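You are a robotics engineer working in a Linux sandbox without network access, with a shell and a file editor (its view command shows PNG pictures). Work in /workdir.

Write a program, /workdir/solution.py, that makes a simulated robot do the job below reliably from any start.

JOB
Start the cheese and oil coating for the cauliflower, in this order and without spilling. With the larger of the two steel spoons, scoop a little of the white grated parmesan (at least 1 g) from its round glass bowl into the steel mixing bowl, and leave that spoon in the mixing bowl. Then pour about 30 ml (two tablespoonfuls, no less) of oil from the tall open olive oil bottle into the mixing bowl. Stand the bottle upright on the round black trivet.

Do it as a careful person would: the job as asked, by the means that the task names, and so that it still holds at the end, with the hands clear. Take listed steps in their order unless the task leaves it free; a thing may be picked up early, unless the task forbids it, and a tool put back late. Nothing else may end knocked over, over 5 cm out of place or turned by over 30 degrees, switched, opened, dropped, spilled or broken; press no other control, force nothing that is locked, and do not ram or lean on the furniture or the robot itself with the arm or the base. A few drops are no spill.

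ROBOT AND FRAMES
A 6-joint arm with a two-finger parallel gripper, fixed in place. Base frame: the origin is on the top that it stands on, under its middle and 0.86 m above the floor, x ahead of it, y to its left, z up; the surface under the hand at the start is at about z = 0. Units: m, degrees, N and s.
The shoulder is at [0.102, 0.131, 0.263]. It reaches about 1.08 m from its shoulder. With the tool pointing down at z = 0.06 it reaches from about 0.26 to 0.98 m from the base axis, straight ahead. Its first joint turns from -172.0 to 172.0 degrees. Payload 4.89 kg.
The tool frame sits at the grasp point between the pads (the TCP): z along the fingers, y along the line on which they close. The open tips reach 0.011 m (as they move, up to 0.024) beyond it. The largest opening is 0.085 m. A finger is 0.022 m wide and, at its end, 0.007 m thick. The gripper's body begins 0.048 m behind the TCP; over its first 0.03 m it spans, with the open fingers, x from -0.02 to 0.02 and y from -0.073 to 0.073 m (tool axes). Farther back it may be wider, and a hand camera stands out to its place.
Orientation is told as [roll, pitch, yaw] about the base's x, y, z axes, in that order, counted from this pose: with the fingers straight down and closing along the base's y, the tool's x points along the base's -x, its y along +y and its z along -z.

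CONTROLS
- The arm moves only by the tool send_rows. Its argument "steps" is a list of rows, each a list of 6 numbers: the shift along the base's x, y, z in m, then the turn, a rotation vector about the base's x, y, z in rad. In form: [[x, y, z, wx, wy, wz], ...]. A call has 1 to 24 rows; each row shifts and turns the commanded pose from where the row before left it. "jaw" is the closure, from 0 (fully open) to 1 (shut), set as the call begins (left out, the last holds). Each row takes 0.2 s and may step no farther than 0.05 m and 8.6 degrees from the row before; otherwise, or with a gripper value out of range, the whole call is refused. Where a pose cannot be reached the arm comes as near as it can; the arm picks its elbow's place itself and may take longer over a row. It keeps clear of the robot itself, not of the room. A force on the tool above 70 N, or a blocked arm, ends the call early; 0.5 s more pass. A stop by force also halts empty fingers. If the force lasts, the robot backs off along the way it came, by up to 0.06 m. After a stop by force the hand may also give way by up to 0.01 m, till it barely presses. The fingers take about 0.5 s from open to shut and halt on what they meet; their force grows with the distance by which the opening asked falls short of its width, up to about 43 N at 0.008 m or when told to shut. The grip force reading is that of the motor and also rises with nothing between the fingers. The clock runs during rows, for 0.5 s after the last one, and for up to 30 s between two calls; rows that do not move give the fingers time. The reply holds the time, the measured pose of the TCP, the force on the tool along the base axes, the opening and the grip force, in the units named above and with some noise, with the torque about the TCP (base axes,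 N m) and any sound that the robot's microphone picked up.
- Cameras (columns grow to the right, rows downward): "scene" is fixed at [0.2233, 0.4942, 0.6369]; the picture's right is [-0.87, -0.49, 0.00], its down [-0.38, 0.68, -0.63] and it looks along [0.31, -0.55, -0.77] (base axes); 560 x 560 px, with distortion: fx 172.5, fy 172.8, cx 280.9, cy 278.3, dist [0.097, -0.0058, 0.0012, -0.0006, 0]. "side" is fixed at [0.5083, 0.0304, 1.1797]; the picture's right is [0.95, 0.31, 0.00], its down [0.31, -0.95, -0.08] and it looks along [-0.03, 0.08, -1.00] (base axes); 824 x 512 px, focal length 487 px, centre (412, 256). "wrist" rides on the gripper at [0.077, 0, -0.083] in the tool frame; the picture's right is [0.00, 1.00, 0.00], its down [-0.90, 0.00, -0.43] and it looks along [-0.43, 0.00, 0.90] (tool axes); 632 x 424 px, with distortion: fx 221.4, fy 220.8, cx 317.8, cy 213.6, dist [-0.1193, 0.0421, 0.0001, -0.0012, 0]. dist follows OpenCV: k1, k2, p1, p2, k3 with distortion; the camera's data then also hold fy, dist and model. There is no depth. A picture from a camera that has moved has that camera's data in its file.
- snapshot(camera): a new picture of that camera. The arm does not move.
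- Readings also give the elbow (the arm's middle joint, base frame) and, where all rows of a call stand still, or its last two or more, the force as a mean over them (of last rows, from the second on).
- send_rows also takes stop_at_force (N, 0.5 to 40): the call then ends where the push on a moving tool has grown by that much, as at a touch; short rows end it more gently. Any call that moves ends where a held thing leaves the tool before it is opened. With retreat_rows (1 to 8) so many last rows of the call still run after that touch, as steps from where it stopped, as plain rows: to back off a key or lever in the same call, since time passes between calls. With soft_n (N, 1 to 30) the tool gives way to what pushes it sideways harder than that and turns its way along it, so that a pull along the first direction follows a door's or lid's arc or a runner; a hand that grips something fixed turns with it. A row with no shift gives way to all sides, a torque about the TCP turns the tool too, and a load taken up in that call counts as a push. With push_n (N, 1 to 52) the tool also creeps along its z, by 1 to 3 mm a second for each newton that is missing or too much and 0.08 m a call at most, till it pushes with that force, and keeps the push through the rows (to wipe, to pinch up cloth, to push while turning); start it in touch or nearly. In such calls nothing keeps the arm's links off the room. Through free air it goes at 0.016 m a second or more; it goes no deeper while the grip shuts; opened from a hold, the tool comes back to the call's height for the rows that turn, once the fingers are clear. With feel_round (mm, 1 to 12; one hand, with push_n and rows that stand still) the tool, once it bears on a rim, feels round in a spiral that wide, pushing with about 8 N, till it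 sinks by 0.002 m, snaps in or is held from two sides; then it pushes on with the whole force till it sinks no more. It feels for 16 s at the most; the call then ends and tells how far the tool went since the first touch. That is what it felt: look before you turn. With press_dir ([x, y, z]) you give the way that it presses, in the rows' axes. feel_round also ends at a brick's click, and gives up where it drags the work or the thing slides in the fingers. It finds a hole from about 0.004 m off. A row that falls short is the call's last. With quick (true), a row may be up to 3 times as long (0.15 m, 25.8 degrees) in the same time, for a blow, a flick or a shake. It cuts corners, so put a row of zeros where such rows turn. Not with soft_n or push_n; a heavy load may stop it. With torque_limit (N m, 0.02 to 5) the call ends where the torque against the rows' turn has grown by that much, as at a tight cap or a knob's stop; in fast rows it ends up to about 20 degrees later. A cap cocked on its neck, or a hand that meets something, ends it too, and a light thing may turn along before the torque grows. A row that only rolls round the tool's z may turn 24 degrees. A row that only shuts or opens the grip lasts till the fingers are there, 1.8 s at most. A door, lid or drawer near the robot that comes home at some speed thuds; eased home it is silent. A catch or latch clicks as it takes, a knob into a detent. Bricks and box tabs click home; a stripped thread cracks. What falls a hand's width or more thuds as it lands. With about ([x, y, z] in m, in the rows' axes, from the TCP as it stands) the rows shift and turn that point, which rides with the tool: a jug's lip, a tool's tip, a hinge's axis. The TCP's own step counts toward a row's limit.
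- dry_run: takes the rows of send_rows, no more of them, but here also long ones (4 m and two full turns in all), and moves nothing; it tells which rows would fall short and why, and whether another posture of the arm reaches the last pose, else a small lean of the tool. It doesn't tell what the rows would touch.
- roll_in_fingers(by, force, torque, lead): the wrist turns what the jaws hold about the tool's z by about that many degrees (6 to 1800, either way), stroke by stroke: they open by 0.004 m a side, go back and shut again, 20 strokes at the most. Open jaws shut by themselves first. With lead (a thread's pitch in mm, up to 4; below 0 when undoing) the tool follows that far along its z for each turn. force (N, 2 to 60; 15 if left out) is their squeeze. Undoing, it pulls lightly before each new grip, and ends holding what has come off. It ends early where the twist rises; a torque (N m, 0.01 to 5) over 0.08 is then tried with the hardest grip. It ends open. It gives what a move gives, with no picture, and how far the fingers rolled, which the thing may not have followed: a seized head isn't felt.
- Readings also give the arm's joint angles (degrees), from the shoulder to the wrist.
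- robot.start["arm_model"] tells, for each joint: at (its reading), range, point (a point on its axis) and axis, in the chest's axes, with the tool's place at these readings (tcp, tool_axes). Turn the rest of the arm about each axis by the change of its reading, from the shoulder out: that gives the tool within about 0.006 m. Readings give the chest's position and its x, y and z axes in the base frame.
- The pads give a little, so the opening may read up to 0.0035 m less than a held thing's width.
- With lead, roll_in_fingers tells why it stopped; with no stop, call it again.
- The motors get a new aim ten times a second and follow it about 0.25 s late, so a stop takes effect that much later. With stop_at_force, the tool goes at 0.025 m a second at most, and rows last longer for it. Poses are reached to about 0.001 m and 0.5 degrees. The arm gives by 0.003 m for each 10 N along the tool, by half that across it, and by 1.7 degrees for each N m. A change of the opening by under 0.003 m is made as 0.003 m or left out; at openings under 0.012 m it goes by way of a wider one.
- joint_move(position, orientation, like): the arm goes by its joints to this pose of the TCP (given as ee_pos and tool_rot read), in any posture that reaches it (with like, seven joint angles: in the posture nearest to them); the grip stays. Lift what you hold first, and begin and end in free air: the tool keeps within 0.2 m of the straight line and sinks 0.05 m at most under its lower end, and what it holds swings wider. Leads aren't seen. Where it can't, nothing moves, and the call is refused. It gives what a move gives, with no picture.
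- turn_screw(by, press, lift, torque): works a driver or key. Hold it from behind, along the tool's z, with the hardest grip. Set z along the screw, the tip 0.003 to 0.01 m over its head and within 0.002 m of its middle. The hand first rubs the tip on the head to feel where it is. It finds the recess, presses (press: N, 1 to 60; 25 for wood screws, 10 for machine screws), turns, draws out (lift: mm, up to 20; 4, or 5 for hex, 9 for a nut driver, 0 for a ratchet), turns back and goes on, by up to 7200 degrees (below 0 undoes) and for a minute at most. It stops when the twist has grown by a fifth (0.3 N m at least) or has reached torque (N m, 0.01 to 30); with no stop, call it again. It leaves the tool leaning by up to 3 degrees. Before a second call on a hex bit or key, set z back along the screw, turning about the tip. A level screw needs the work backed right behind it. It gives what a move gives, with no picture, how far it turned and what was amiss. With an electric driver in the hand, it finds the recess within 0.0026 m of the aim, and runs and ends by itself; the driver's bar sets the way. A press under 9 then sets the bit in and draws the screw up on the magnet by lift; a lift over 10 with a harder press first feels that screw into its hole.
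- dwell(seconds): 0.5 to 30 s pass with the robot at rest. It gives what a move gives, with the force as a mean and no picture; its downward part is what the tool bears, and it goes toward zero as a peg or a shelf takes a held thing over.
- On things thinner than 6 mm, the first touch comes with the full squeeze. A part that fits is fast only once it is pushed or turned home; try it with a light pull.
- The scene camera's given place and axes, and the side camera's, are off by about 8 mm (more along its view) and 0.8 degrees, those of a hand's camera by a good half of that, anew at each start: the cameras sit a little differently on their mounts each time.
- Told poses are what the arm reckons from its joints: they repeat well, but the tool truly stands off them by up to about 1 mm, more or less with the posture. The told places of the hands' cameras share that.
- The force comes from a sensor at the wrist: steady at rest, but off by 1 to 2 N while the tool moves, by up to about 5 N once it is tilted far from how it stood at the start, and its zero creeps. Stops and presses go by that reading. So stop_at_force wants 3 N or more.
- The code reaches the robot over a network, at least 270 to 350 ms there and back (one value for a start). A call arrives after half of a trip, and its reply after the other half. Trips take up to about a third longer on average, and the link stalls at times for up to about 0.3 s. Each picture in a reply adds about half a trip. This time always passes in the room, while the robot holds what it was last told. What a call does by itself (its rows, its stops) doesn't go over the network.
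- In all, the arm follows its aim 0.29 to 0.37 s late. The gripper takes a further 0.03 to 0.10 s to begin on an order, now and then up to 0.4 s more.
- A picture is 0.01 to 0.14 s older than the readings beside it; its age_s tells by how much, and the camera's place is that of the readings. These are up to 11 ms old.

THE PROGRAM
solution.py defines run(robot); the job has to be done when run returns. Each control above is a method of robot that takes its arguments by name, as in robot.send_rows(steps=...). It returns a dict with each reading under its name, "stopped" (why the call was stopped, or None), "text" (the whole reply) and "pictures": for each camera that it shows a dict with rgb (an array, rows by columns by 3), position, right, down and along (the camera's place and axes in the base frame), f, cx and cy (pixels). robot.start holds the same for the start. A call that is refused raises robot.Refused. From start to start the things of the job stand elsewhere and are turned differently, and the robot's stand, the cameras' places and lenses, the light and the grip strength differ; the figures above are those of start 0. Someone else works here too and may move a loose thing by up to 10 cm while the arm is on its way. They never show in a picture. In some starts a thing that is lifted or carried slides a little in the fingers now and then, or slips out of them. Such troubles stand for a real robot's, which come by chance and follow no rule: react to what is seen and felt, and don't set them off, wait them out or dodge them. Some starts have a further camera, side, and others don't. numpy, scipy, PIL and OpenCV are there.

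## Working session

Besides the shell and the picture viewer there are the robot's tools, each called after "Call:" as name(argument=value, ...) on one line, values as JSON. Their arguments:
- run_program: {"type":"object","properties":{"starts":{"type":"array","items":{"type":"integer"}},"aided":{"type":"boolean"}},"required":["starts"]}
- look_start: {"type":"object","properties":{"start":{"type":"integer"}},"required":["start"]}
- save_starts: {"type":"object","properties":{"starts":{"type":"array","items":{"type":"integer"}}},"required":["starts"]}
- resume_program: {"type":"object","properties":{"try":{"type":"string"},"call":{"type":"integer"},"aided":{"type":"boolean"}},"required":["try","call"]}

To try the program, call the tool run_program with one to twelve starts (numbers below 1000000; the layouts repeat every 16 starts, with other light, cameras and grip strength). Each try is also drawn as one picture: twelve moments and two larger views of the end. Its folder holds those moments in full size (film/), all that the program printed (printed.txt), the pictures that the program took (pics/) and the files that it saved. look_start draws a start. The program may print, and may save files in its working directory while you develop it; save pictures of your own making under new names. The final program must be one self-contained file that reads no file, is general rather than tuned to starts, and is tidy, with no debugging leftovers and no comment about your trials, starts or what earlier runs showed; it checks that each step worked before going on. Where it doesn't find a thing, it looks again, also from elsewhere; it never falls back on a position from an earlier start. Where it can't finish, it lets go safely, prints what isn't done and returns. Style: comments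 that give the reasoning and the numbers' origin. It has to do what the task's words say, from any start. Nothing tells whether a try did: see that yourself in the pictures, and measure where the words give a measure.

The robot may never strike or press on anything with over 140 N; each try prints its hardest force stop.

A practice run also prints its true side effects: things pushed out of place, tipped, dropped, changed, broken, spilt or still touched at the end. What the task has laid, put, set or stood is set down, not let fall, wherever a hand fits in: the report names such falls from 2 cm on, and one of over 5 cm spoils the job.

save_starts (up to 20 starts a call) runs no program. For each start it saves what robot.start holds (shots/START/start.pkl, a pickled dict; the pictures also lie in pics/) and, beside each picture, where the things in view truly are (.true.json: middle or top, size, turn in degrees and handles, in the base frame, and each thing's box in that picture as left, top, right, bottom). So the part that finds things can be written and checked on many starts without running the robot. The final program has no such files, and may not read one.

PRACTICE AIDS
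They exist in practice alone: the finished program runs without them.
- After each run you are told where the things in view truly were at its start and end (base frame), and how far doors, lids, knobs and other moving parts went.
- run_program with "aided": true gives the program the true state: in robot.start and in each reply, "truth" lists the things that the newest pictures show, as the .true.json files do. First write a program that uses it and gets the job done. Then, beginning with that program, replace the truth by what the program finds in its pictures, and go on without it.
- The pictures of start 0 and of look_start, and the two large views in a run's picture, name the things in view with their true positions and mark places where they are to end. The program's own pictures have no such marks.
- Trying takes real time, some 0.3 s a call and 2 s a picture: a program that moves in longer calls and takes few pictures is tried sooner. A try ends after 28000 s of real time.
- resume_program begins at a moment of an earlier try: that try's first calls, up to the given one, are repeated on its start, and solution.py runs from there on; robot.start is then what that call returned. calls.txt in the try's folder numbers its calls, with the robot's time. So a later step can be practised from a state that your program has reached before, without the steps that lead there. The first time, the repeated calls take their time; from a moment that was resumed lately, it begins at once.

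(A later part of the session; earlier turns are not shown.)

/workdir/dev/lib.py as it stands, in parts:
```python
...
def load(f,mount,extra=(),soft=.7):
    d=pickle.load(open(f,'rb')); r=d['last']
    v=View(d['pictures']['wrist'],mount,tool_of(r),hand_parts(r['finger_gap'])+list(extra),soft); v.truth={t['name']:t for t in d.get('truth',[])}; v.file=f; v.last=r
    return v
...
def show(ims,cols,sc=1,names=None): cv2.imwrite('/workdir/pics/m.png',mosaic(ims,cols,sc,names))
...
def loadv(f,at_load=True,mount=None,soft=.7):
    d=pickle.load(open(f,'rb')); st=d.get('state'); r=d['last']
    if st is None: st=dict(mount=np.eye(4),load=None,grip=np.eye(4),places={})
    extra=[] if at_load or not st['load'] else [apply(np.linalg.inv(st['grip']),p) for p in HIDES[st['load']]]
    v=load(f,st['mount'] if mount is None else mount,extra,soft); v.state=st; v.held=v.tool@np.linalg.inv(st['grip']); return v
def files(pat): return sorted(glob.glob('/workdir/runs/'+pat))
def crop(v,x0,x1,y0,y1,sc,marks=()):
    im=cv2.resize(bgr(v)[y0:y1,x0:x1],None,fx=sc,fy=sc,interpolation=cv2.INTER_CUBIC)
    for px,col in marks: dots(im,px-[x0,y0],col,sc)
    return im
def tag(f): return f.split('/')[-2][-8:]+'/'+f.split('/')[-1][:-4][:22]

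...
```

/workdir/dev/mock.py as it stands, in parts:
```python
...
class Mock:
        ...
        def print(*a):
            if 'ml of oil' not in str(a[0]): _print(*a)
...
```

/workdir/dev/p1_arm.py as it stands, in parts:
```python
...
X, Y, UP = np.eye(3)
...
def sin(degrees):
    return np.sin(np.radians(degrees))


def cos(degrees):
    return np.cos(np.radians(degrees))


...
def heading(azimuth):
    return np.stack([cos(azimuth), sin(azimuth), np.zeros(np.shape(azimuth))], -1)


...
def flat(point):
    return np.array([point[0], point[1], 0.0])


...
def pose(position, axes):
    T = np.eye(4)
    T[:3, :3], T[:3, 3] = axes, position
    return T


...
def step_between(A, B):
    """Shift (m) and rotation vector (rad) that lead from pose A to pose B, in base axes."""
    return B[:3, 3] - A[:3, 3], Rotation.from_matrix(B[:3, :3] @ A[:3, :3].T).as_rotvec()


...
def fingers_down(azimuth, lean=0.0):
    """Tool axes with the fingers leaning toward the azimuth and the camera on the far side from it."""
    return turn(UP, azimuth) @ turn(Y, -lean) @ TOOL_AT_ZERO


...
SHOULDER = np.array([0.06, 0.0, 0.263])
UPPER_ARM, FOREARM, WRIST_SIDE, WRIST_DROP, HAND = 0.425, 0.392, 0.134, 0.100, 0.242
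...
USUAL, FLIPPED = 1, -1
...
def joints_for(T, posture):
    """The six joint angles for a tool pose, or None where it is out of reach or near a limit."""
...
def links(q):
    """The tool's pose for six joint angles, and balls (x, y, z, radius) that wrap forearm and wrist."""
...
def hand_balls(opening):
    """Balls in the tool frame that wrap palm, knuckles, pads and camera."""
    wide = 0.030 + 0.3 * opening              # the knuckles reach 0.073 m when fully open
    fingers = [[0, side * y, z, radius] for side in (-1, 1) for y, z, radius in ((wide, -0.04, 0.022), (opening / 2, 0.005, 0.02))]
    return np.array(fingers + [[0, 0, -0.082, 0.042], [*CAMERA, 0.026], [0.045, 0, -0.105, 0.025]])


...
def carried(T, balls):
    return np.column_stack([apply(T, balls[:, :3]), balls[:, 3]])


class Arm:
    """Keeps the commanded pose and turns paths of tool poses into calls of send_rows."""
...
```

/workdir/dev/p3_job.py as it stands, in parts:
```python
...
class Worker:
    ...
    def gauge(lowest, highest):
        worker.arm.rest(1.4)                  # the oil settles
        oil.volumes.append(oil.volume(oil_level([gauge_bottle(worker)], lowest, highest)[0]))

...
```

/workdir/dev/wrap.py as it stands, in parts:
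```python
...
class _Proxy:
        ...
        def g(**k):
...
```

View /workdir/pics/m.png

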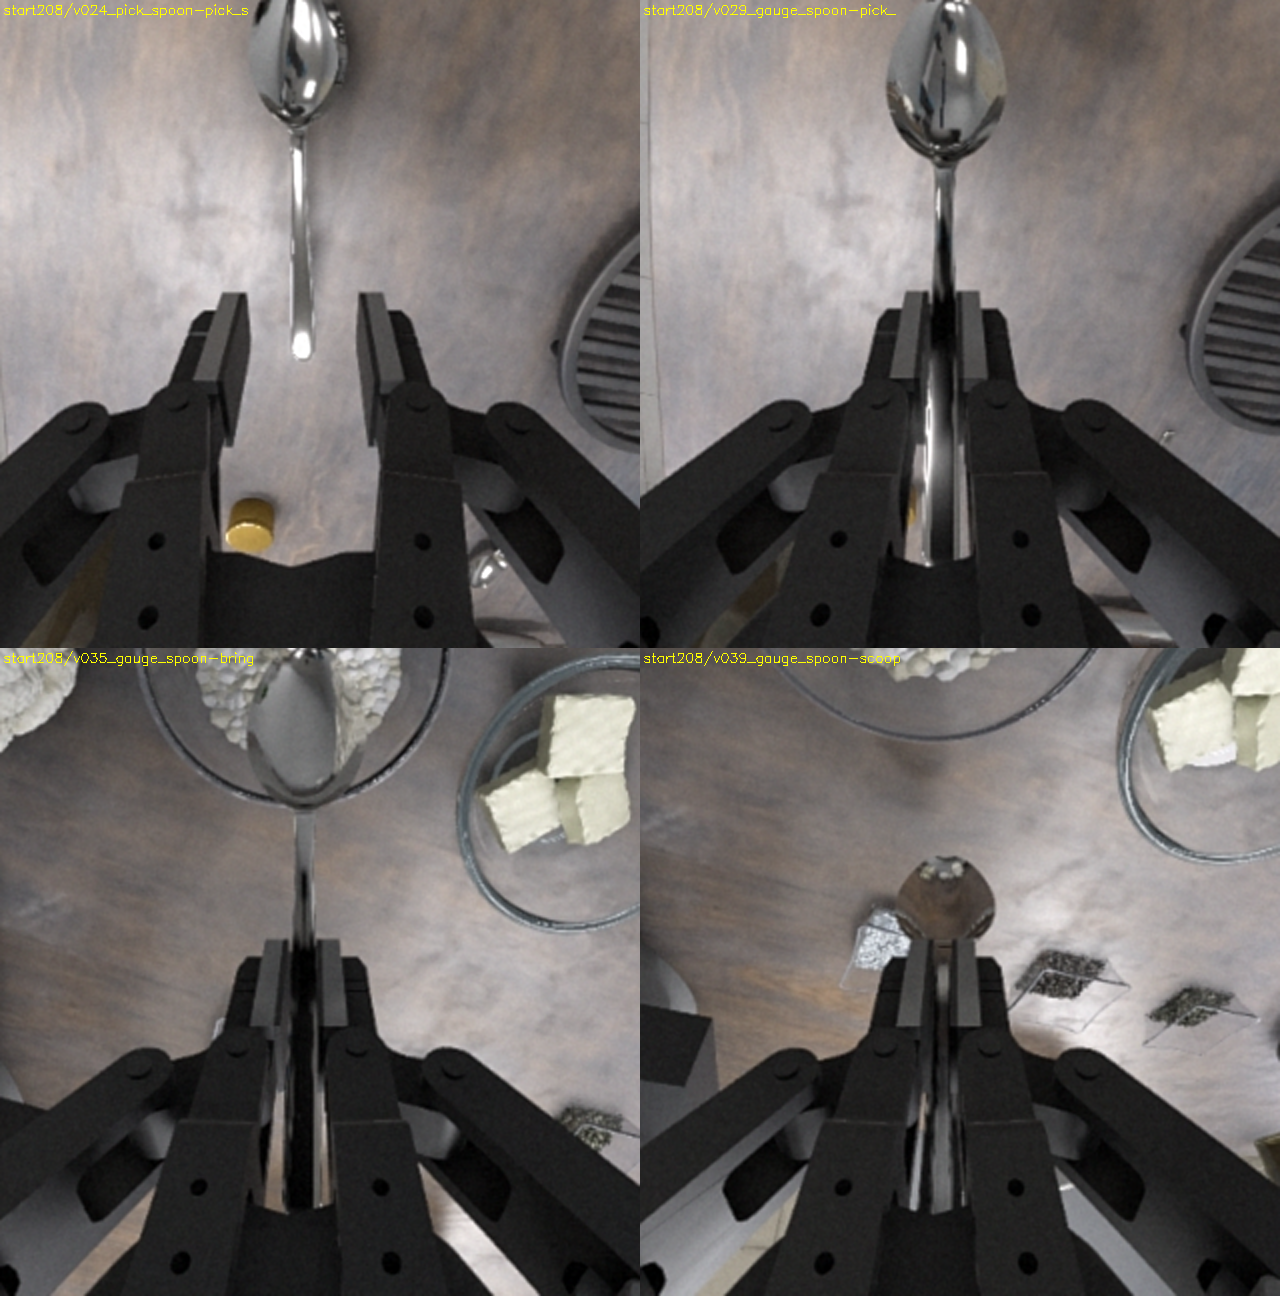

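```bash
cd /workdir/dev
cat > e10.py <<'E'

def run(robot):
    import pickle
    arm = Arm(robot)
    rng = np.random.default_rng(1); out = []
    q0 = joints_for(arm.tool, USUAL)
    goals = [np.array(q, float) for q in ([49, -20, 145, 118, 105, 108], [-69, -50, 156, 105, 89, -1], [-40, -2, 163, 156, 70, 70])]
    while len(goals) < 400:
        p = rng.uniform(0.2, 0.45) * heading(rng.uniform(-70, 75)) + rng.uniform(0.05, 0.3) * UP
        T = pose(p, fingers_down(rng.uniform(0, 360), rng.choice([rng.uniform(-15, 15), rng.uniform(-20, 85)])))
        q = joints_for(T, USUAL)
        if q is not None: goals.append(q)
    for q in goals:
        qs = [q0 + s * (q - q0) for s in 1 - np.linspace(1, 0, 25)[1:] ** 1.7]
        poses = [links(x)[0] for x in qs]
        rows = [np.concatenate(step_between(A, B)).tolist() for A, B in zip([arm.aim] + poses, poses)]
        try:
            r = robot.dry_run(steps=rows)
        except robot.Refused as e:
            r = {'text': 'REFUSED ' + str(e)}
        out.append((qs, r))
        if len(out) % 20 == 3: pickle.dump(out, open('dry.pkl', 'wb'))
    pickle.dump(out, open('dry.pkl', 'wb'))
E
cat p1_arm.py e10.py > ../solution.py
```

```text
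(no output)
```

Call:
run_program(starts=[0], aided=true)

```text
start 0: the program ran to its end; ended at 133 s after 400 calls; force stops 0; side effects: none; picture: runs/016_start0/film.png
truly, at the start (base frame, m): spoon middle [0.63, -0.067, 0.009], turned -167.0 degrees; parmesan bowl middle [0.193, 0.34, 0.022], turned 0.0 degrees; small mixing bowl middle [0.411, -0.087, 0.039], turned -88.0 degrees; olive oil bottle middle [0.868, -0.128, 0.144], turned -15.0 degrees; trivet middle [0.65, 0.171, 0.009], turned -89.0 degrees; seasoning dish middle [0.468, 0.132, 0.012], turned -1.0 degrees; pepper dish middle [0.348, 0.138, 0.012], turned 0.0 degrees
truly, at the end (base frame, m): spoon middle [0.63, -0.067, 0.009], turned -167.0 degrees; parmesan bowl middle [0.193, 0.34, 0.022], turned 0.0 degrees; small mixing bowl middle [0.411, -0.087, 0.039], turned -88.0 degrees; olive oil bottle middle [0.868, -0.128, 0.144], turned -15.0 degrees; trivet middle [0.65, 0.171, 0.009], turned -89.0 degrees; seasoning dish middle [0.468, 0.132, 0.012], turned -1.0 degrees; pepper dish middle [0.348, 0.138, 0.012], turned 0.0 degrees
```

```bash
cd /workdir/dev; python3 - <<'E'
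import pickle,re,collections
o=pickle.load(open('../runs/016_start0/dry.pkl','rb'))
for qs,r in o[:4]: print(qs[-1].round(), {k:v for k,v in r.items()})
c=collections.Counter(re.sub(r'[-\d.]+','N',r['text'])[:260] for qs,r in o)
for k,n in c.most_common(12): print(n,k)
E
```

```text
[ 49. -20. 145. 118. 105. 108.] {'stopped': None, 'text': "would fall short: row 18, 19, 20, 21, 22, 23 (row 18: the arm would meet the robot's body; short by 0.009 m and 1.0 degrees; no clear posture reaches the last pose from here; it does with the tool turned by [-8.0, 12.0, -4.0] degrees about the base axes)", 'would fall short': "row 18, 19, 20, 21, 22, 23 (row 18: the arm would meet the robot's body; short by 0.009 m and 1.0 degrees; no clear posture reaches the last pose from here; it does with the tool turned by [-8.0, 12.0, -4.0] degrees about the base axes)", 'truth': [{'name': 'spoon', 'centre': [0.63, -0.067, 0.009], 'size': [0.189, 0.039, 0.018], 'yaw': -167.0, 'tilt': 0, 'foot_top_z': [0.0, 0.018], 'handles': [[0.656, -0.061, 0.008]]}, {'name': 'parmesan bowl', 'centre': [0.193, 0.34, 0.022], 'size': [0.106, 0.106, 0.044], 'yaw': 0.0, 'tilt': 0, 'foot_top_z': [0.0, 0.044]}, {'name': 'small mixing bowl', 'centre': [0.411, -0.087, 0.039], 'size': [0.161, 0.159, 0.078], 'yaw': -88.0, 'tilt': 0, 'foot_top_z': [0.0, 0.078]}, {'name': 'olive oil bottle', 'centre': [0.868, -0.128, 0.144], 'size': [0.062, 0.062, 0.288], 'yaw': -15.0, 'tilt': 0, 'foot_top_z': [0.0, 0.288]}, {'name': 'trivet', 'centre': [0.65, 0.171, 0.009], 'size': [0.18, 0.18, 0.018], 'yaw': -89.0, 'tilt': 0, 'foot_top_z': [0.0, 0.018]}, {'name': 'seasoning dish', 'centre': [0.468, 0.132, 0.012], 'size': [0.06, 0.06, 0.025], 'yaw': -1.0, 'tilt': 0, 'foot_top_z': [0.0, 0.025]}, {'name': 'pepper dish', 'centre': [0.348,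 0.138, 0.012], 'size': [0.06, 0.06, 0.025], 'yaw': 0.0, 'tilt': 0, 'foot_top_z': [0.0, 0.025]}], 'pictures': {}}
[-69. -50. 156. 105.  89.  -1.] {'stopped': None, 'text': "would fall short: row 19, 20, 21, 22, 23 (row 19: the arm would meet the robot's body; short by 0.007 m and 1.0 degrees; no clear posture reaches the last pose from here; it does with the tool turned by [-6.0, 14.0, 0.0] degrees about the base axes)", 'would fall short': "row 19, 20, 21, 22, 23 (row 19: the arm would meet the robot's body; short by 0.007 m and 1.0 degrees; no clear posture reaches the last pose from here; it does with the tool turned by [-6.0, 14.0, 0.0] degrees about the base axes)", 'truth': [{'name': 'spoon', 'centre': [0.63, -0.067, 0.009], 'size': [0.189, 0.039, 0.018], 'yaw': -167.0, 'tilt': 0, 'foot_top_z': [0.0, 0.018], 'handles': [[0.656, -0.061, 0.008]]}, {'name': 'parmesan bowl', 'centre': [0.193, 0.34, 0.022], 'size': [0.106, 0.106, 0.044], 'yaw': 0.0, 'tilt': 0, 'foot_top_z': [0.0, 0.044]}, {'name': 'small mixing bowl', 'centre': [0.411, -0.087, 0.039], 'size': [0.161, 0.159, 0.078], 'yaw': -88.0, 'tilt': 0, 'foot_top_z': [0.0, 0.078]}, {'name': 'olive oil bottle', 'centre': [0.868, -0.128, 0.144], 'size': [0.062, 0.062, 0.288], 'yaw': -15.0, 'tilt': 0, 'foot_top_z': [0.0, 0.288]}, {'name': 'trivet', 'centre': [0.65, 0.171, 0.009], 'size': [0.18, 0.18, 0.018], 'yaw': -89.0, 'tilt': 0, 'foot_top_z': [0.0, 0.018]}, {'name': 'seasoning dish', 'centre': [0.468, 0.132, 0.012], 'size': [0.06, 0.06, 0.025], 'yaw': -1.0, 'tilt': 0, 'foot_top_z': [0.0, 0.025]}, {'name': 'pepper dish', 'centre': [0.348, 0.138, 0.012], 'size': [0.06, 0.06, 0.025], 'yaw': 0.0, 'tilt': 0, 'foot_top_z': [0.0, 0.025]}], 'pictures': {}}
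[-40.  -2. 163. 156.  70.  70.] {'stopped': None, 'text': "would fall short: row 20, 21, 22 (row 20: the arm would meet the robot's body; short by 0.006 m and 2.0 degrees; no clear posture reaches the last pose from here; it does with the tool turned by [5.0, 13.0, 5.0] degrees about the base axes)", 'would fall short': "row 20, 21, 22 (row 20: the arm would meet the robot's body; short by 0.006 m and 2.0 degrees; no clear posture reaches the last pose from here; it does with the tool turned by [5.0, 13.0, 5.0] degrees about the base axes)", 'truth': [{'name': 'spoon', 'centre': [0.63, -0.067, 0.009], 'size': [0.189, 0.039, 0.018], 'yaw': -167.0, 'tilt': 0, 'foot_top_z': [0.0, 0.018], 'handles': [[0.656, -0.061, 0.008]]}, {'name': 'parmesan bowl', 'centre': [0.193, 0.34, 0.022], 'size': [0.106, 0.106, 0.044], 'yaw': 0.0, 'tilt': 0, 'foot_top_z': [0.0, 0.044]}, {'name': 'small mixing bowl', 'centre': [0.411, -0.087, 0.039], 'size': [0.161, 0.159, 0.078], 'yaw': -88.0, 'tilt': 0, 'foot_top_z': [0.0, 0.078]}, {'name': 'olive oil bottle', 'centre': [0.868, -0.128, 0.144], 'size': [0.062, 0.062, 0.288], 'yaw': -15.0, 'tilt': 0, 'foot_top_z': [0.0, 0.288]}, {'name': 'trivet', 'centre': [0.65, 0.171, 0.009], 'size': [0.18, 0.18, 0.018], 'yaw': -89.0, 'tilt': 0, 'foot_top_z': [0.0, 0.018]}, {'name': 'seasoning dish', 'centre': [0.468, 0.132, 0.012], 'size': [0.06, 0.06, 0.025], 'yaw': -1.0, 'tilt': 0, 'foot_top_z': [0.0, 0.025]}, {'name': 'pepper dish', 'centre': [0.348, 0.138, 0.012], 'size': [0.06, 0.06, 0.025], 'yaw': 0.0, 'tilt': 0, 'foot_top_z': [0.0, 0.025]}], 'pictures': {}}
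[ 48.   2. 153. 153.  85.  66.] {'stopped': None, 'text': 'every row is in reach', 'every row is in reach': '', 'truth': [{'name': 'spoon', 'centre': [0.63, -0.067, 0.009], 'size': [0.189, 0.039, 0.018], 'yaw': -167.0, 'tilt': 0, 'foot_top_z': [0.0, 0.018], 'handles': [[0.656, -0.061, 0.008]]}, {'name': 'parmesan bowl', 'centre': [0.193, 0.34, 0.022], 'size': [0.106, 0.106, 0.044], 'yaw': 0.0, 'tilt': 0, 'foot_top_z': [0.0, 0.044]}, {'name': 'small mixing bowl', 'centre': [0.411, -0.087, 0.039], 'size': [0.161, 0.159, 0.078], 'yaw': -88.0, 'tilt': 0, 'foot_top_z': [0.0, 0.078]}, {'name': 'olive oil bottle', 'centre': [0.868, -0.128, 0.144], 'size': [0.062, 0.062, 0.288], 'yaw': -15.0, 'tilt': 0, 'foot_top_z': [0.0, 0.288]}, {'name': 'trivet', 'centre': [0.65, 0.171, 0.009], 'size': [0.18, 0.18, 0.018], 'yaw': -89.0, 'tilt': 0, 'foot_top_z': [0.0, 0.018]}, {'name': 'seasoning dish', 'centre': [0.468, 0.132, 0.012], 'size': [0.06, 0.06, 0.025], 'yaw': -1.0, 'tilt': 0, 'foot_top_z': [0.0, 0.025]}, {'name': 'pepper dish', 'centre': [0.348, 0.138, 0.012], 'size': [0.06, 0.06, 0.025], 'yaw': 0.0, 'tilt': 0, 'foot_top_z': [0.0, 0.025]}], 'pictures': {}}
360 every row is in reach
5 would fall short: row N, N, N, N, N, N (row N: the arm would meet the robot's body; short by N m and N degrees; no clear posture reaches the last pose from here; it does with the tool turned by [N, N, N] degrees about the base axes)
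5 would fall short: row N, N, N, N, N (row N: the arm would meet the robot's body; short by N m and N degrees; no clear posture reaches the last pose from here; it does with the tool turned by [N, N, N] degrees about the base axes)
5 would fall short: row N, N, N, N, N, N, N (row N: the arm would meet the robot's body; short by N m and N degrees; no clear posture reaches the last pose from here; it does with the tool turned by [N, N, N] degrees about the base axes)
4 would fall short: row N, N, N, N, N, N, N, N (row N: the arm would meet the robot's body; short by N m and N degrees; no clear posture reaches the last pose from here; it does with the tool turned by [N, N, N] degrees about the base axes)
4 would fall short: row N, N, N, N (row N: the arm would meet the robot's body; short by N m and N degrees; no clear posture reaches the last pose from here; it does with the tool turned by [N, N, N] degrees about the base axes)
3 would fall short: row N, N, N (row N: the arm would meet the robot's body; short by N m and N degrees; no clear posture reaches the last pose from here; it does with the tool turned by [N, N, N] degrees about the base axes)
3 would fall short: row N, N (row N: the arm would meet the robot's body; short by N m and N degrees; no clear posture reaches the last pose from here; it does with the tool turned by [N, N, N] degrees about the base axes)
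3 would fall short: row N, N, N, N, N, N, N, N, N (row N: the arm would meet the robot's body; short by N m and N degrees; no clear posture reaches the last pose from here; it does with the tool turned by [N, N, N] degrees about the base axes)
2 would fall short: row N (row N: the arm would meet the robot's body; short by N m and N degrees; no clear posture reaches the last pose from here; it does with the tool turned by [N, N, N] degrees about the base axes)
2 would fall short: row N, N, N, N, N, N, N, N, N, N, N, N (row N: the arm would meet the robot's body; short by N m and N degrees; no clear posture reaches the last pose from here; it does with the tool turned by [N, N, N] degrees about the base axes)
1 would fall short: row N, N, N, N, N, N, N, N, N, N, N, N, N, N, N (row N: the arm would meet the robot's body; short by N m and N degrees; no clear posture reaches the last pose from here; it does with the tool turned by [N, N, N] degrees about the base axes)
```

```bash
cd /workdir/dev; cat > t22.py <<'E'
from lib import *
import re
o=pickle.load(open('../runs/016_start0/dry.pkl','rb'))
def segd(P,a,b):
    t=np.clip((P-a)@(b-a)/((b-a)@(b-a)),0,1); return np.linalg.norm(P-a-t[:,None]*(b-a),axis=1),t
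def feats(q):
    T,b=links(q); hb=carried(T,hand_balls(.085)); B=np.vstack([b[3:],hb])
    ahead,left=heading(q[0]),heading(q[0]+90); sh=SHOULDER+.138*left; el=sh+UPPER_ARM*(sin(q[1])*ahead+cos(q[1])*UP)
    d,t=segd(B[:,:3],sh,el); g=d-B[:,3]; i=g.argmin()
    d2,t2=segd(B[:,:3],flat(SHOULDER),SHOULDER); g2=d2-B[:,3]; j=g2.argmin()
    return g[i],i,t[i],g2[j],j
good=[];first=[]
for qs,r in o:
    m=re.match(r'row ([\d, ]+) \(row \d+: (.*?); short by ([\d.]+)',r.get('would fall short',''))
    k=int(m.group(1).split(',')[0]) if m else 99
    if m: first.append((qs[k],m.group(2),m.group(3),qs[k-2]))
    good+= [q for q in qs[8:max(k-2,0)]]
for q,why,s,qp in first: print(q.round().astype(int),why[-12:],s,'%.3f %d %.2f | %.3f %d'%feats(q),'prev %.3f'%feats(qp)[0])
F=np.array([feats(q) for q in good]); print(len(F)); print(np.sort(F[:,0])[:40:3], np.sort(F[:,3])[:40:4])
E
python3 t22.py
```

```text
[ 44 -19 142 116 104  99] robot's body 0.009 0.168 2 0.30 | 0.210 8 prev 0.180
[-67 -48 154 105  89  -2] robot's body 0.007 0.059 13 0.00 | 0.133 13 prev 0.073
[-39  -2 161 154  71  67] robot's body 0.006 0.051 2 0.13 | 0.089 0 prev 0.066
[-99 -55 146  80  88   9] robot's body 0.003 0.057 13 0.03 | 0.106 8 prev 0.062
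[-119    0  125   69   64 -152] robot's body 0.014 0.161 11 0.00 | 0.242 10 prev 0.172
[-56 -55 150  84  93 -18] robot's body 0.009 0.049 13 0.00 | 0.095 13 prev 0.068
[-120  -56  145   81   87   20] robot's body 0.005 0.074 13 0.03 | 0.111 8 prev 0.083
[ 36 -30 130 105  97 -89] robot's body 0.007 0.228 2 0.43 | 0.258 10 prev 0.244
[  32  -32  145  120   94 -143] robot's body 0.005 0.153 2 0.27 | 0.199 0 prev 0.165
[-61 -54 145  85  79  57] robot's body 0.009 0.067 8 0.00 | 0.147 8 prev 0.081
[ 30 -37 135  96  90 -19] robot's body 0.005 0.175 13 0.02 | 0.201 13 prev 0.192
[ 31 -43 146 100  92 -30] robot's body 0.017 0.115 13 0.00 | 0.134 13 prev 0.135
[ 23 -52 153  99  89  31] robot's body 0.008 0.066 13 0.00 | 0.124 8 prev 0.074
[ 47 -19 144 120 128  88] robot's body 0.01 0.158 2 0.28 | 0.191 8 prev 0.172
[ 49 -18 134 116  93 -92] robot's body 0.008 0.210 2 0.38 | 0.274 0 prev 0.217
[  35  -24  137  114   95 -100] robot's body 0.005 0.195 2 0.35 | 0.240 10 prev 0.201
[-103  -44  157  111   91  -25] robot's body 0.009 0.072 13 0.00 | 0.106 13 prev 0.080
[-97  -9 156 143 100 111] robot's body 0.006 0.087 2 0.17 | 0.127 0 prev 0.095
[ 35 -34 137 105  99 -81] robot's body 0.018 0.187 10 0.00 | 0.212 10 prev 0.211
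[-123  -49  157  109   89  -34] robot's body 0.006 0.076 13 0.00 | 0.104 13 prev 0.079
[ -41  -46  159  116   96 -118] robot's body 0.003 0.070 2 0.18 | 0.102 0 prev 0.075
[ 47 -19 142 121  97  77] robot's body 0.016 0.170 2 0.30 | 0.221 0 prev 0.188
[  44  -22  140  128   93 -130] robot's body 0.023 0.176 2 0.30 | 0.230 0 prev 0.195
[ 30 -37 149 104 100 -51] robot's body 0.008 0.116 10 0.00 | 0.128 13 prev 0.130
[  30  -47  144   87   87 -160] robot's body 0.006 0.106 11 0.00 | 0.136 10 prev 0.110
[  40  -22  133  107   87 -133] robot's body 0.016 0.213 2 0.39 | 0.253 10 prev 0.223
[ 31 -31 137 102  98 -60] robot's body 0.003 0.177 10 0.00 | 0.210 13 prev 0.187
[ 35 -27 145 116  98 -64] robot's body 0.007 0.151 2 0.27 | 0.194 13 prev 0.170
[-98 -21 160 133  94 141] robot's body 0.003 0.064 2 0.16 | 0.100 0 prev 0.069
[-113  -50  151   93   85 -148] robot's body 0.006 0.083 10 0.00 | 0.120 10 prev 0.086
[ 32 -38 131  93  90  93] robot's body 0.013 0.178 9 0.00 | 0.221 9 prev 0.200
[ 52 -17 127 114  83 110] robot's body 0.008 0.237 2 0.45 | 0.315 0 prev 0.242
[ 90  30 155 227 152  44] robot's body 0.007 0.110 2 0.11 | 0.132 0 prev 0.114
[ 38 -30 136 101  94 -37] robot's body 0.025 0.199 11 0.00 | 0.204 13 prev 0.220
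[ 33 -30 151 120  78 -94] robot's body 0.009 0.116 2 0.22 | 0.155 0 prev 0.132
[  48  -18  128  115   94 -129] robot's body 0.017 0.234 2 0.44 | 0.306 10 prev 0.240
[ 44 -19 137 121  92  24] robot's body 0.009 0.194 2 0.34 | 0.253 0 prev 0.208
[  45  -19  142  121   88 -142] robot's body 0.011 0.166 2 0.29 | 0.217 0 prev 0.175
[ 33 -32 147 121  82 -52] robot's body 0.015 0.138 2 0.25 | 0.182 0 prev 0.155
[ 29  50 150 255 148  25] robot's body 0.01 0.109 4 0.42 | 0.144 0 prev 0.134
6083
[0.0644 0.0662 0.0701 0.072  0.0745 0.0747 0.0754 0.0762 0.0766 0.0767 0.0778 0.0781 0.0788 0.0796] [0.0993 0.1018 0.1054 0.1088 0.1104 0.1113 0.1123 0.1132 0.1141 0.115 ]
```

View /workdir/runs/015_start208/film.png

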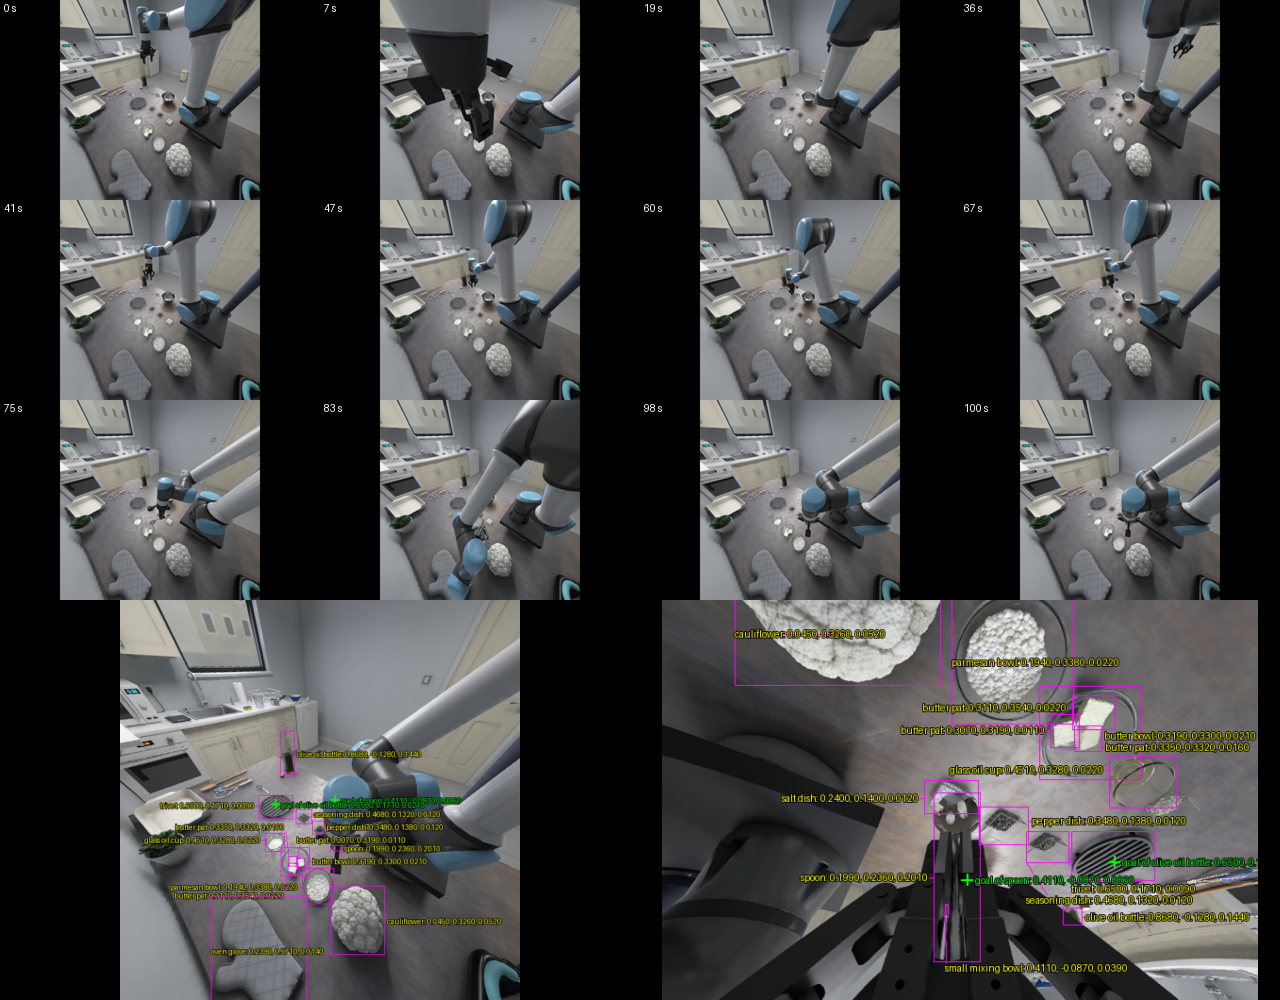

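```bash
cd /workdir/dev; cat >> t22.py <<'E'
print('----')
def body(q):
    T,b=links(q); hb=carried(T,hand_balls(.085)); B=np.vstack([b,hb])
    ahead,left=heading(q[0]),heading(q[0]+90); up=sin(q[1])*ahead+cos(q[1])*UP
    U=np.array([[*(SHOULDER+.138*left+s*UPPER_ARM*up),.06] for s in np.linspace(0,1,9)]+[[*(SHOULDER+UPPER_ARM*up),.06]])
    return U,B
G=[body(q) for q in good[::2]]; Bd=[body(q) for q,*_ in first]; Pv=[body(f[3]) for f in first]
def mast(S,x,y,h):
    A=np.array([np.vstack(s) for s in S]); return (np.hypot(np.hypot(A[...,0]-x,A[...,1]-y),np.maximum(A[...,2]-h,0))-A[...,3]).min(1)
res=[]
sel=[i for i,f in enumerate(first) if 20<f[0][0]<60 and f[0][1]<0]
for x in np.arange(-.3,-.05,.01):
  for y in np.arange(-.1,.1,.01):
    for h in (.5,.6,.7,.9):
        b=mast([Bd[i] for i in sel],x,y,h); res.append((b.std(),x,y,h,b.mean()))
for r in sorted(res)[:6]: print(np.round(r,3), 'good min %.3f'%mast(G,*r[1:4]).min())
r=sorted(res)[0]
for f,m in zip(first,mast(Bd,*r[1:4])): 
    if not(20<f[0][0]<60 and f[0][1]<0): print(f[0].round().astype(int),'mast %.3f'%m,'%.3f %d %.2f | %.3f %d'%feats(f[0]))
E
python3 t22.py | sed -n '/----/,$p'
```

```text
----
[ 0.004 -0.06   0.08   0.5   -0.052] good min -0.059
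[ 0.004 -0.06   0.08   0.6   -0.052] good min -0.059
[ 0.004 -0.06   0.08   0.7   -0.052] good min -0.059
[ 0.004 -0.06   0.08   0.9   -0.052] good min -0.059
[ 0.004 -0.07   0.08   0.5   -0.051] good min -0.058
[ 0.004 -0.07   0.08   0.6   -0.051] good min -0.059
[-67 -48 154 105  89  -2] mast 0.028 0.059 13 0.00 | 0.133 13
[-39  -2 161 154  71  67] mast 0.144 0.051 2 0.13 | 0.089 0
[-99 -55 146  80  88   9] mast 0.082 0.057 13 0.03 | 0.106 8
[-119    0  125   69   64 -152] mast 0.177 0.161 11 0.00 | 0.242 10
[-56 -55 150  84  93 -18] mast 0.007 0.049 13 0.00 | 0.095 13
[-120  -56  145   81   87   20] mast 0.079 0.074 13 0.03 | 0.111 8
[-61 -54 145  85  79  57] mast 0.019 0.067 8 0.00 | 0.147 8
[-103  -44  157  111   91  -25] mast 0.085 0.072 13 0.00 | 0.106 13
[-97  -9 156 143 100 111] mast 0.118 0.087 2 0.17 | 0.127 0
[-123  -49  157  109   89  -34] mast 0.081 0.076 13 0.00 | 0.104 13
[ -41  -46  159  116   96 -118] mast -0.026 0.070 2 0.18 | 0.102 0
[-98 -21 160 133  94 141] mast 0.086 0.064 2 0.16 | 0.100 0
[-113  -50  151   93   85 -148] mast 0.094 0.083 10 0.00 | 0.120 10
[ 90  30 155 227 152  44] mast -0.042 0.110 2 0.11 | 0.132 0
[ 29  50 150 255 148  25] mast 0.008 0.109 4 0.42 | 0.144 0
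```

```bash
cd /workdir/dev; sed -i '/^print(.----.)/,$d' t22.py; cat >> t22.py <<'E'
print('----')
def body(q):
    T,b=links(q); hb=carried(T,hand_balls(.085)); B=np.vstack([b,hb])
    ahead,left=heading(q[0]),heading(q[0]+90); up=sin(q[1])*ahead+cos(q[1])*UP
    U=np.array([[*(SHOULDER+.138*left+s*UPPER_ARM*up),.06] for s in np.linspace(0,1,13)]+[[*(SHOULDER+UPPER_ARM*up+k*left),.06] for k in (0,.07)])
    return np.vstack([U,B])
G=np.array([body(q) for q in good[::2]]); Bd=np.array([body(q) for q,*_ in first]); Pv=np.array([body(f[3]) for f in first])
def mast(A,x,y,h):
    return (np.hypot(np.hypot(A[...,0]-x,A[...,1]-y),np.maximum(A[...,2]-h,0))-A[...,3]).min(1)
res=[]
sel=[i for i,f in enumerate(first) if 20<f[0][0]<60 and f[0][1]<0]
for x in np.arange(-.4,-.05,.01):
  for y in np.arange(-.1,.1,.01):
    for h in (.5,.6,.7,.9):
        b=mast(Bd[sel],x,y,h); res.append((b.max()-mast(Pv,x,y,h).min(),x,y,h,b.mean(),b.std()))
for r in sorted(res)[:8]: print(np.round(r,3), 'good min %.3f'%mast(G,*r[1:4]).min())
r=sorted(res)[0]
for f,m in zip(first,mast(Bd,*r[1:4])): 
    if not(20<f[0][0]<60 and f[0][1]<0): print(f[0].round().astype(int),'mast %.3f'%m,'%.3f %d %.2f | %.3f %d'%feats(f[0]), links(f[0])[0][:3,3].round(2))
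E
python3 t22.py | sed -n '/----/,$p'
```

```text
----
[ 0.01  -0.06   0.09   0.5   -0.052  0.003] good min -0.060
[ 0.01  -0.06   0.09   0.6   -0.052  0.003] good min -0.060
[ 0.01  -0.06   0.09   0.7   -0.052  0.003] good min -0.060
[ 0.01  -0.06   0.09   0.9   -0.052  0.003] good min -0.060
[ 0.011 -0.07   0.08   0.5   -0.052  0.004] good min -0.059
[ 0.011 -0.07   0.08   0.6   -0.052  0.004] good min -0.059
[ 0.011 -0.07   0.08   0.7   -0.052  0.004] good min -0.060
[ 0.011 -0.07   0.08   0.9   -0.052  0.004] good min -0.060
[-67 -48 154 105  89  -2] mast 0.024 0.059 13 0.00 | 0.133 13 [ 0.25 -0.09  0.2 ]
[-39  -2 161 154  71  67] mast 0.142 0.051 2 0.13 | 0.089 0 [0.35 0.04 0.09]
[-99 -55 146  80  88   9] mast 0.083 0.057 13 0.03 | 0.106 8 [ 0.18 -0.12  0.24]
[-119    0  125   69   64 -152] mast 0.180 0.161 11 0.00 | 0.242 10 [ 0.17 -0.29  0.26]
[-56 -55 150  84  93 -18] mast -0.001 0.049 13 0.00 | 0.095 13 [ 0.21 -0.01  0.22]
[-120  -56  145   81   87   20] mast 0.086 0.074 13 0.03 | 0.111 8 [ 0.14 -0.16  0.26]
[-61 -54 145  85  79  57] mast 0.012 0.067 8 0.00 | 0.147 8 [ 0.28 -0.02  0.26]
[-103  -44  157  111   91  -25] mast 0.089 0.072 13 0.00 | 0.106 13 [ 0.15 -0.18  0.17]
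[-97  -9 156 143 100 111] mast 0.125 0.087 2 0.17 | 0.127 0 [ 0.12 -0.24  0.11]
[-123  -49  157  109   89  -34] mast 0.090 0.076 13 0.00 | 0.104 13 [ 0.09 -0.21  0.18]
[ -41  -46  159  116   96 -118] mast -0.026 0.070 2 0.18 | 0.102 0 [ 0.26 -0.03  0.17]
[-98 -21 160 133  94 141] mast 0.091 0.064 2 0.16 | 0.100 0 [ 0.15 -0.2   0.12]
[-113  -50  151   93   85 -148] mast 0.097 0.083 10 0.00 | 0.120 10 [ 0.15 -0.17  0.21]
[ 90  30 155 227 152  44] mast -0.042 0.110 2 0.11 | 0.132 0 [0.14 0.33 0.22]
[ 29  50 150 255 148  25] mast 0.002 0.109 4 0.42 | 0.144 0 [0.41 0.11 0.18]
```

```bash
cd /workdir/dev; sed -i 's/res.append((b.max()-mast(Pv,x,y,h).min(),x,y,h,b.mean(),b.std()))/res.append((b.std()\/max((mast(Pv[sel],x,y,h)-b).mean(),1e-6),x,y,h,b.mean(),b.std()))/; s/np.arange(-.4,-.05,.01)/np.arange(-.4,-.05,.01)/; s/np.arange(-.1,.1,.01)/np.arange(-.2,.1,.01)/; s/(.5,.6,.7,.9)/(.5,.55,.6,.65,.7,.9)/' t22.py;  python3 t22.py | sed -n '/----/,$p'
```

```text
----
[ 0.383 -0.12  -0.03   0.5    0.009  0.005] good min -0.014
[ 0.405 -0.12  -0.02   0.5    0.001  0.006] good min -0.018
[ 0.416 -0.13  -0.04   0.5    0.017  0.006] good min -0.001
[ 0.423 -0.13  -0.03   0.5    0.009  0.006] good min -0.005
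[ 0.428 -0.14  -0.04   0.55   0.008  0.007] good min 0.005
[ 0.432 -0.13  -0.04   0.55   0.009  0.006] good min -0.004
[ 0.442 -0.12  -0.04   0.5    0.017  0.006] good min -0.009
[ 0.453 -0.11  -0.02   0.5    0.002  0.006] good min -0.027
[-67 -48 154 105  89  -2] mast 0.127 0.059 13 0.00 | 0.133 13 [ 0.25 -0.09  0.2 ]
[-39  -2 161 154  71  67] mast 0.172 0.051 2 0.13 | 0.089 0 [0.35 0.04 0.09]
[-99 -55 146  80  88   9] mast 0.098 0.057 13 0.03 | 0.106 8 [ 0.18 -0.12  0.24]
[-119    0  125   69   64 -152] mast 0.118 0.161 11 0.00 | 0.242 10 [ 0.17 -0.29  0.26]
[-56 -55 150  84  93 -18] mast 0.115 0.049 13 0.00 | 0.095 13 [ 0.21 -0.01  0.22]
[-120  -56  145   81   87   20] mast 0.090 0.074 13 0.03 | 0.111 8 [ 0.14 -0.16  0.26]
[-61 -54 145  85  79  57] mast 0.122 0.067 8 0.00 | 0.147 8 [ 0.28 -0.02  0.26]
[-103  -44  157  111   91  -25] mast 0.093 0.072 13 0.00 | 0.106 13 [ 0.15 -0.18  0.17]
[-97  -9 156 143 100 111] mast 0.126 0.087 2 0.17 | 0.127 0 [ 0.12 -0.24  0.11]
[-123  -49  157  109   89  -34] mast 0.081 0.076 13 0.00 | 0.104 13 [ 0.09 -0.21  0.18]
[ -41  -46  159  116   96 -118] mast 0.090 0.070 2 0.18 | 0.102 0 [ 0.26 -0.03  0.17]
[-98 -21 160 133  94 141] mast 0.108 0.064 2 0.16 | 0.100 0 [ 0.15 -0.2   0.12]
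[-113  -50  151   93   85 -148] mast 0.084 0.083 10 0.00 | 0.120 10 [ 0.15 -0.17  0.21]
[ 90  30 155 227 152  44] mast -0.008 0.110 2 0.11 | 0.132 0 [0.14 0.33 0.22]
[ 29  50 150 255 148  25] mast 0.129 0.109 4 0.42 | 0.144 0 [0.41 0.11 0.18]
```

```bash
cd /workdir/dev
for s in 210 211 212; do echo == $s; grep -E "oil_level|CAL|PRINT|snap \['gauge_bottle', '(gauge|pour_p)|fit_bottle.*" -A0 ../runs/015_start$s/log.txt | grep -v "^--" | sed -n '/gauge.\]/,$p' | cut -c1-120 | head -42; done
```

```text
== 210
#77 snap ['gauge_bottle', 'gauge']
    fit_bottle 0.43 [ 0.545 -0.625  0.135] err=[1 2 1] yaw 14/104.0 pitch,roll -0,-0/0 cpu 0.1
    oil_level [0.1766 0.2841]
#79 snap ['gauge_bottle', 'pour_portion']
    fit_bottle 0.38 [ 0.826 -0.556  0.128] err=[ 3  4 -1] yaw 15/104.0 pitch,roll -75,-1/76 cpu 0.1
   CAL vol 498.2 tilt 83.63 excess 89.4 hold 2.0
#84 snap ['gauge_bottle', 'gauge']
    fit_bottle 0.38 [ 0.543 -0.627  0.136] err=[-1  2 -1] yaw 14/104.0 pitch,roll 0,-0/1 cpu 0.1
    oil_level [0.1672 0.3186]
   CAL got 27.6 total 27.6
#86 snap ['gauge_bottle', 'pour_portion']
    fit_bottle 0.40 [ 0.827 -0.556  0.14 ] err=[3 4 0] yaw 12/104.0 pitch,roll -78,2/78 cpu 0.1
   CAL vol 470.6 tilt 83.31 excess 49.9 hold 3.0
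#91 snap ['gauge_bottle', 'gauge']
    fit_bottle 0.43 [ 0.545 -0.625  0.136] err=[1 2 1] yaw 14/104.0 pitch,roll -0,-0/0 cpu 0.1
    oil_level [0.1682 0.3068]
   CAL got -2.7 total 24.9
#93 snap ['gauge_bottle', 'pour_portion']
    fit_bottle 0.39 [ 0.826 -0.557  0.132] err=[2 3 0] yaw 14/104.0 pitch,roll -76,-0/76 cpu 0.1
   CAL vol 473.3 tilt 83.83 excess 71.5 hold 0.4
#98 snap ['gauge_bottle', 'gauge']
    fit_bottle 0.42 [ 0.546 -0.625  0.136] err=[1 3 1] yaw 14/105.0 pitch,roll -0,-0/0 cpu 0.1
    oil_level [0.1675 0.2971]
   CAL got 2.0 total 26.9
PRINT measured 26.9
    fit_bottle 0.41 [ 0.551 -0.125  0.128] err=[0 1 0] yaw 94/-175.0 pitch,roll 1,0/0 cpu 0.1
    fit_bottle 0.43 [ 0.774 -0.428  0.019] err=[0 2 1] yaw 59/150.0 pitch,roll 0,-0/0 cpu 0.1
== 211
#95 snap ['gauge_bottle', 'gauge']
    fit_bottle 0.46 [ 0.906 -0.066  0.134] err=[ 1 -1 -1] yaw -44/49.0 pitch,roll 0,0/3 cpu 0.1
    oil_level [0.1801 0.2411]
#97 snap ['gauge_bottle', 'pour_portion']
    fit_bottle 0.44 [1.105 0.141 0.134] err=[ 0 -1 -1] yaw -43/58.0 pitch,roll 0,75/75 cpu 0.1
   CAL vol 508.5 tilt 82.53 excess 59.7 hold 2.0
#102 snap ['gauge_bottle', 'gauge']
    fit_bottle 0.46 [ 0.905 -0.065  0.134] err=[-1  0  0] yaw -44/49.0 pitch,roll 1,0/2 cpu 0.1
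    oil_level [0.1807 0.2635]
   CAL got -1.8 total -1.8
#104 snap ['gauge_bottle', 'pour_portion']
    fit_bottle 0.42 [1.112 0.136 0.134] err=[ 0 -1 -1] yaw -46/60.0 pitch,roll -0,77/77 cpu 0.1
   CAL vol 510.3 tilt 83.65 excess 101.9 hold 0.4
#109 snap ['gauge_bottle', 'gauge']
    fit_bottle 0.46 [ 0.906 -0.066  0.135] err=[ 0 -1 -1] yaw -45/49.0 pitch,roll 0,0/2 cpu 0.1
    oil_level [0.1784 0.2582]
   CAL got 7.0 total 5.2
#111 snap ['gauge_bottle', 'pour_portion']
    fit_bottle 0.44 [1.102 0.142 0.134] err=[-1  1 -2] yaw -43/58.0 pitch,roll 1,75/75 cpu 0.1
   CAL vol 503.3 tilt 81.99 excess 36.0 hold 4.0
#117 snap ['gauge_bottle', 'gauge']
    fit_bottle 0.46 [ 0.909 -0.068  0.135] err=[-1  0 -1] yaw -45/49.0 pitch,roll -0,0/0 cpu 0.1
    oil_level [0.1793 0.284 ]
   CAL got -2.7 total 2.4
PRINT measured 2.4
    fit_bottle 0.44 [0.676 0.463 0.127] err=[-1 -1  0] yaw 14/107.0 pitch,roll 1,-0/0 cpu 0.1
    fit_bottle 0.48 [0.92  0.205 0.016] err=[ 5 -3 -2] yaw -16/77.0 pitch,roll 0,0/0 cpu 0.1
== 212
#77 snap ['gauge_bottle', 'gauge']
    fit_bottle 0.42 [ 0.587 -0.065  0.135] err=[-1  0 -1] yaw 165/-107.0 pitch,roll -0,0/1 cpu 0.1
    oil_level [0.1568 0.3793]
#79 snap ['gauge_bottle', 'pour_portion']
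    fit_bottle 0.42 [0.662 0.215 0.133] err=[-1  0 -2] yaw 165/-114.0 pitch,roll -0,-78/78 cpu 0.1
   CAL vol 439.9 tilt 84.74 excess 71.1 hold 3.0
#84 snap ['gauge_bottle', 'gauge']
    fit_bottle 0.42 [ 0.587 -0.062  0.134] err=[-1  0 -1] yaw 165/-107.0 pitch,roll -0,-0/1 cpu 0.1
    oil_level [0.1545 0.3712]
   CAL got 6.7 total 6.7
#86 snap ['gauge_bottle', 'pour_portion']
    fit_bottle 0.42 [0.661 0.215 0.133] err=[-2  0 -2] yaw 165/-113.0 pitch,roll -0,-77/77 cpu 0.1
   CAL vol 433.2 tilt 84.31 excess 48.9 hold 2.0
#91 snap ['gauge_bottle', 'gauge']
    fit_bottle 0.46 [ 0.585 -0.063  0.126] err=[-2  0 -1] yaw 165/-106.0 pitch,roll -1,-0/1 cpu 0.1
    oil_level [0.154  0.2944]
   CAL got 1.7 total 8.4
#93 snap ['gauge_bottle', 'pour_portion']
    fit_bottle 0.54 [0.666 0.223 0.132] err=[-1  0 -2] yaw 165/-107.0 pitch,roll -0,-79/79 cpu 0.1
PRINT Trying again: the bottle has slid in the fingers
    fit_bottle 0.50 [ 0.587 -0.064  0.132] err=[-1 -1 -3] yaw 165/-105.0 pitch,roll -0,-0/1 cpu 0.1
    oil_level [0.1547 0.3149]
    fit_bottle 0.59 [0.846 0.052 0.   ] err=[0 1 0] yaw 146/-123.0 pitch,roll 0,0/0 cpu 0.1
    fit_bottle 0.52 [0.847 0.05  0.   ] err=[ 1 -1  0] yaw 147/-123.0 pitch,roll 0,0/0 cpu 0.1
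    fit_bottle 0.44 [0.845 0.048 0.019] err=[-1  0  0] yaw 147/-123.0 pitch,roll 0,-0/0 cpu 0.1
    fit_bottle 0.48 [0.821 0.065 0.104] err=[-1 -1 -1] yaw 147/-123.0 pitch,roll 0,-0/0 cpu 0.1
#121 snap ['gauge_bottle', 'gauge']
    fit_bottle 0.50 [ 0.585 -0.064  0.13 ] err=[-1  0 -1] yaw 165/-105.0 pitch,roll -1,0/1 cpu 0.1
    oil_level [0.1539 0.3745]
#123 snap ['gauge_bottle', 'pour_portion']
    fit_bottle 0.53 [0.661 0.219 0.133] err=[-1  1 -1] yaw 165/-105.0 pitch,roll -0,-78/78 cpu 0.1
PRINT Trying again: the bottle has slid in the fingers
    fit_bottle 0.49 [ 0.587 -0.064  0.134] err=[-1  0 -1] yaw 165/-105.0 pitch,roll 0,-0/0 cpu 0.1
    oil_level [0.1549 0.3209]
    fit_bottle 0.59 [0.843 0.05  0.   ] err=[-1  1  0] yaw 146/-123.0 pitch,roll 0,0/0 cpu 0.1
    fit_bottle 0.52 [0.845 0.048 0.   ] err=[ 1 -1  0] yaw 146/-123.0 pitch,roll 0,0/0 cpu 0.1
    fit_bottle 0.45 [0.843 0.048 0.019] err=[-1 -1  0] yaw 146/-124.0 pitch,roll -0,-0/0 cpu 0.1
    fit_bottle 0.45 [0.82  0.063 0.109] err=[-1 -1 -1] yaw 146/-124.0 pitch,roll 0,-0/0 cpu 0.1
#151 snap ['gauge_bottle', 'gauge']
    fit_bottle 0.42 [ 0.585 -0.064  0.135] err=[-1  0 -1] yaw 165/-105.0 pitch,roll -1,-0/1 cpu 0.1
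    oil_level [0.1548 0.4236]
#153 snap ['gauge_bottle', 'pour_portion']
```

```bash
cd /workdir/dev
cat > t23.py <<'E'
from lib import *
ims=[];names=[]
for s in (210,211,212):
  for f in files('015_start%d/v*gauge_bottle-gauge.pkl'%s)[:2]:
    v=loadv(f); ims.append(crop(v,160,480,0,330,1.35)); names.append(tag(f))
show(ims,3,1,names)
E
python3 t23.py
```

```text
(no output)
```

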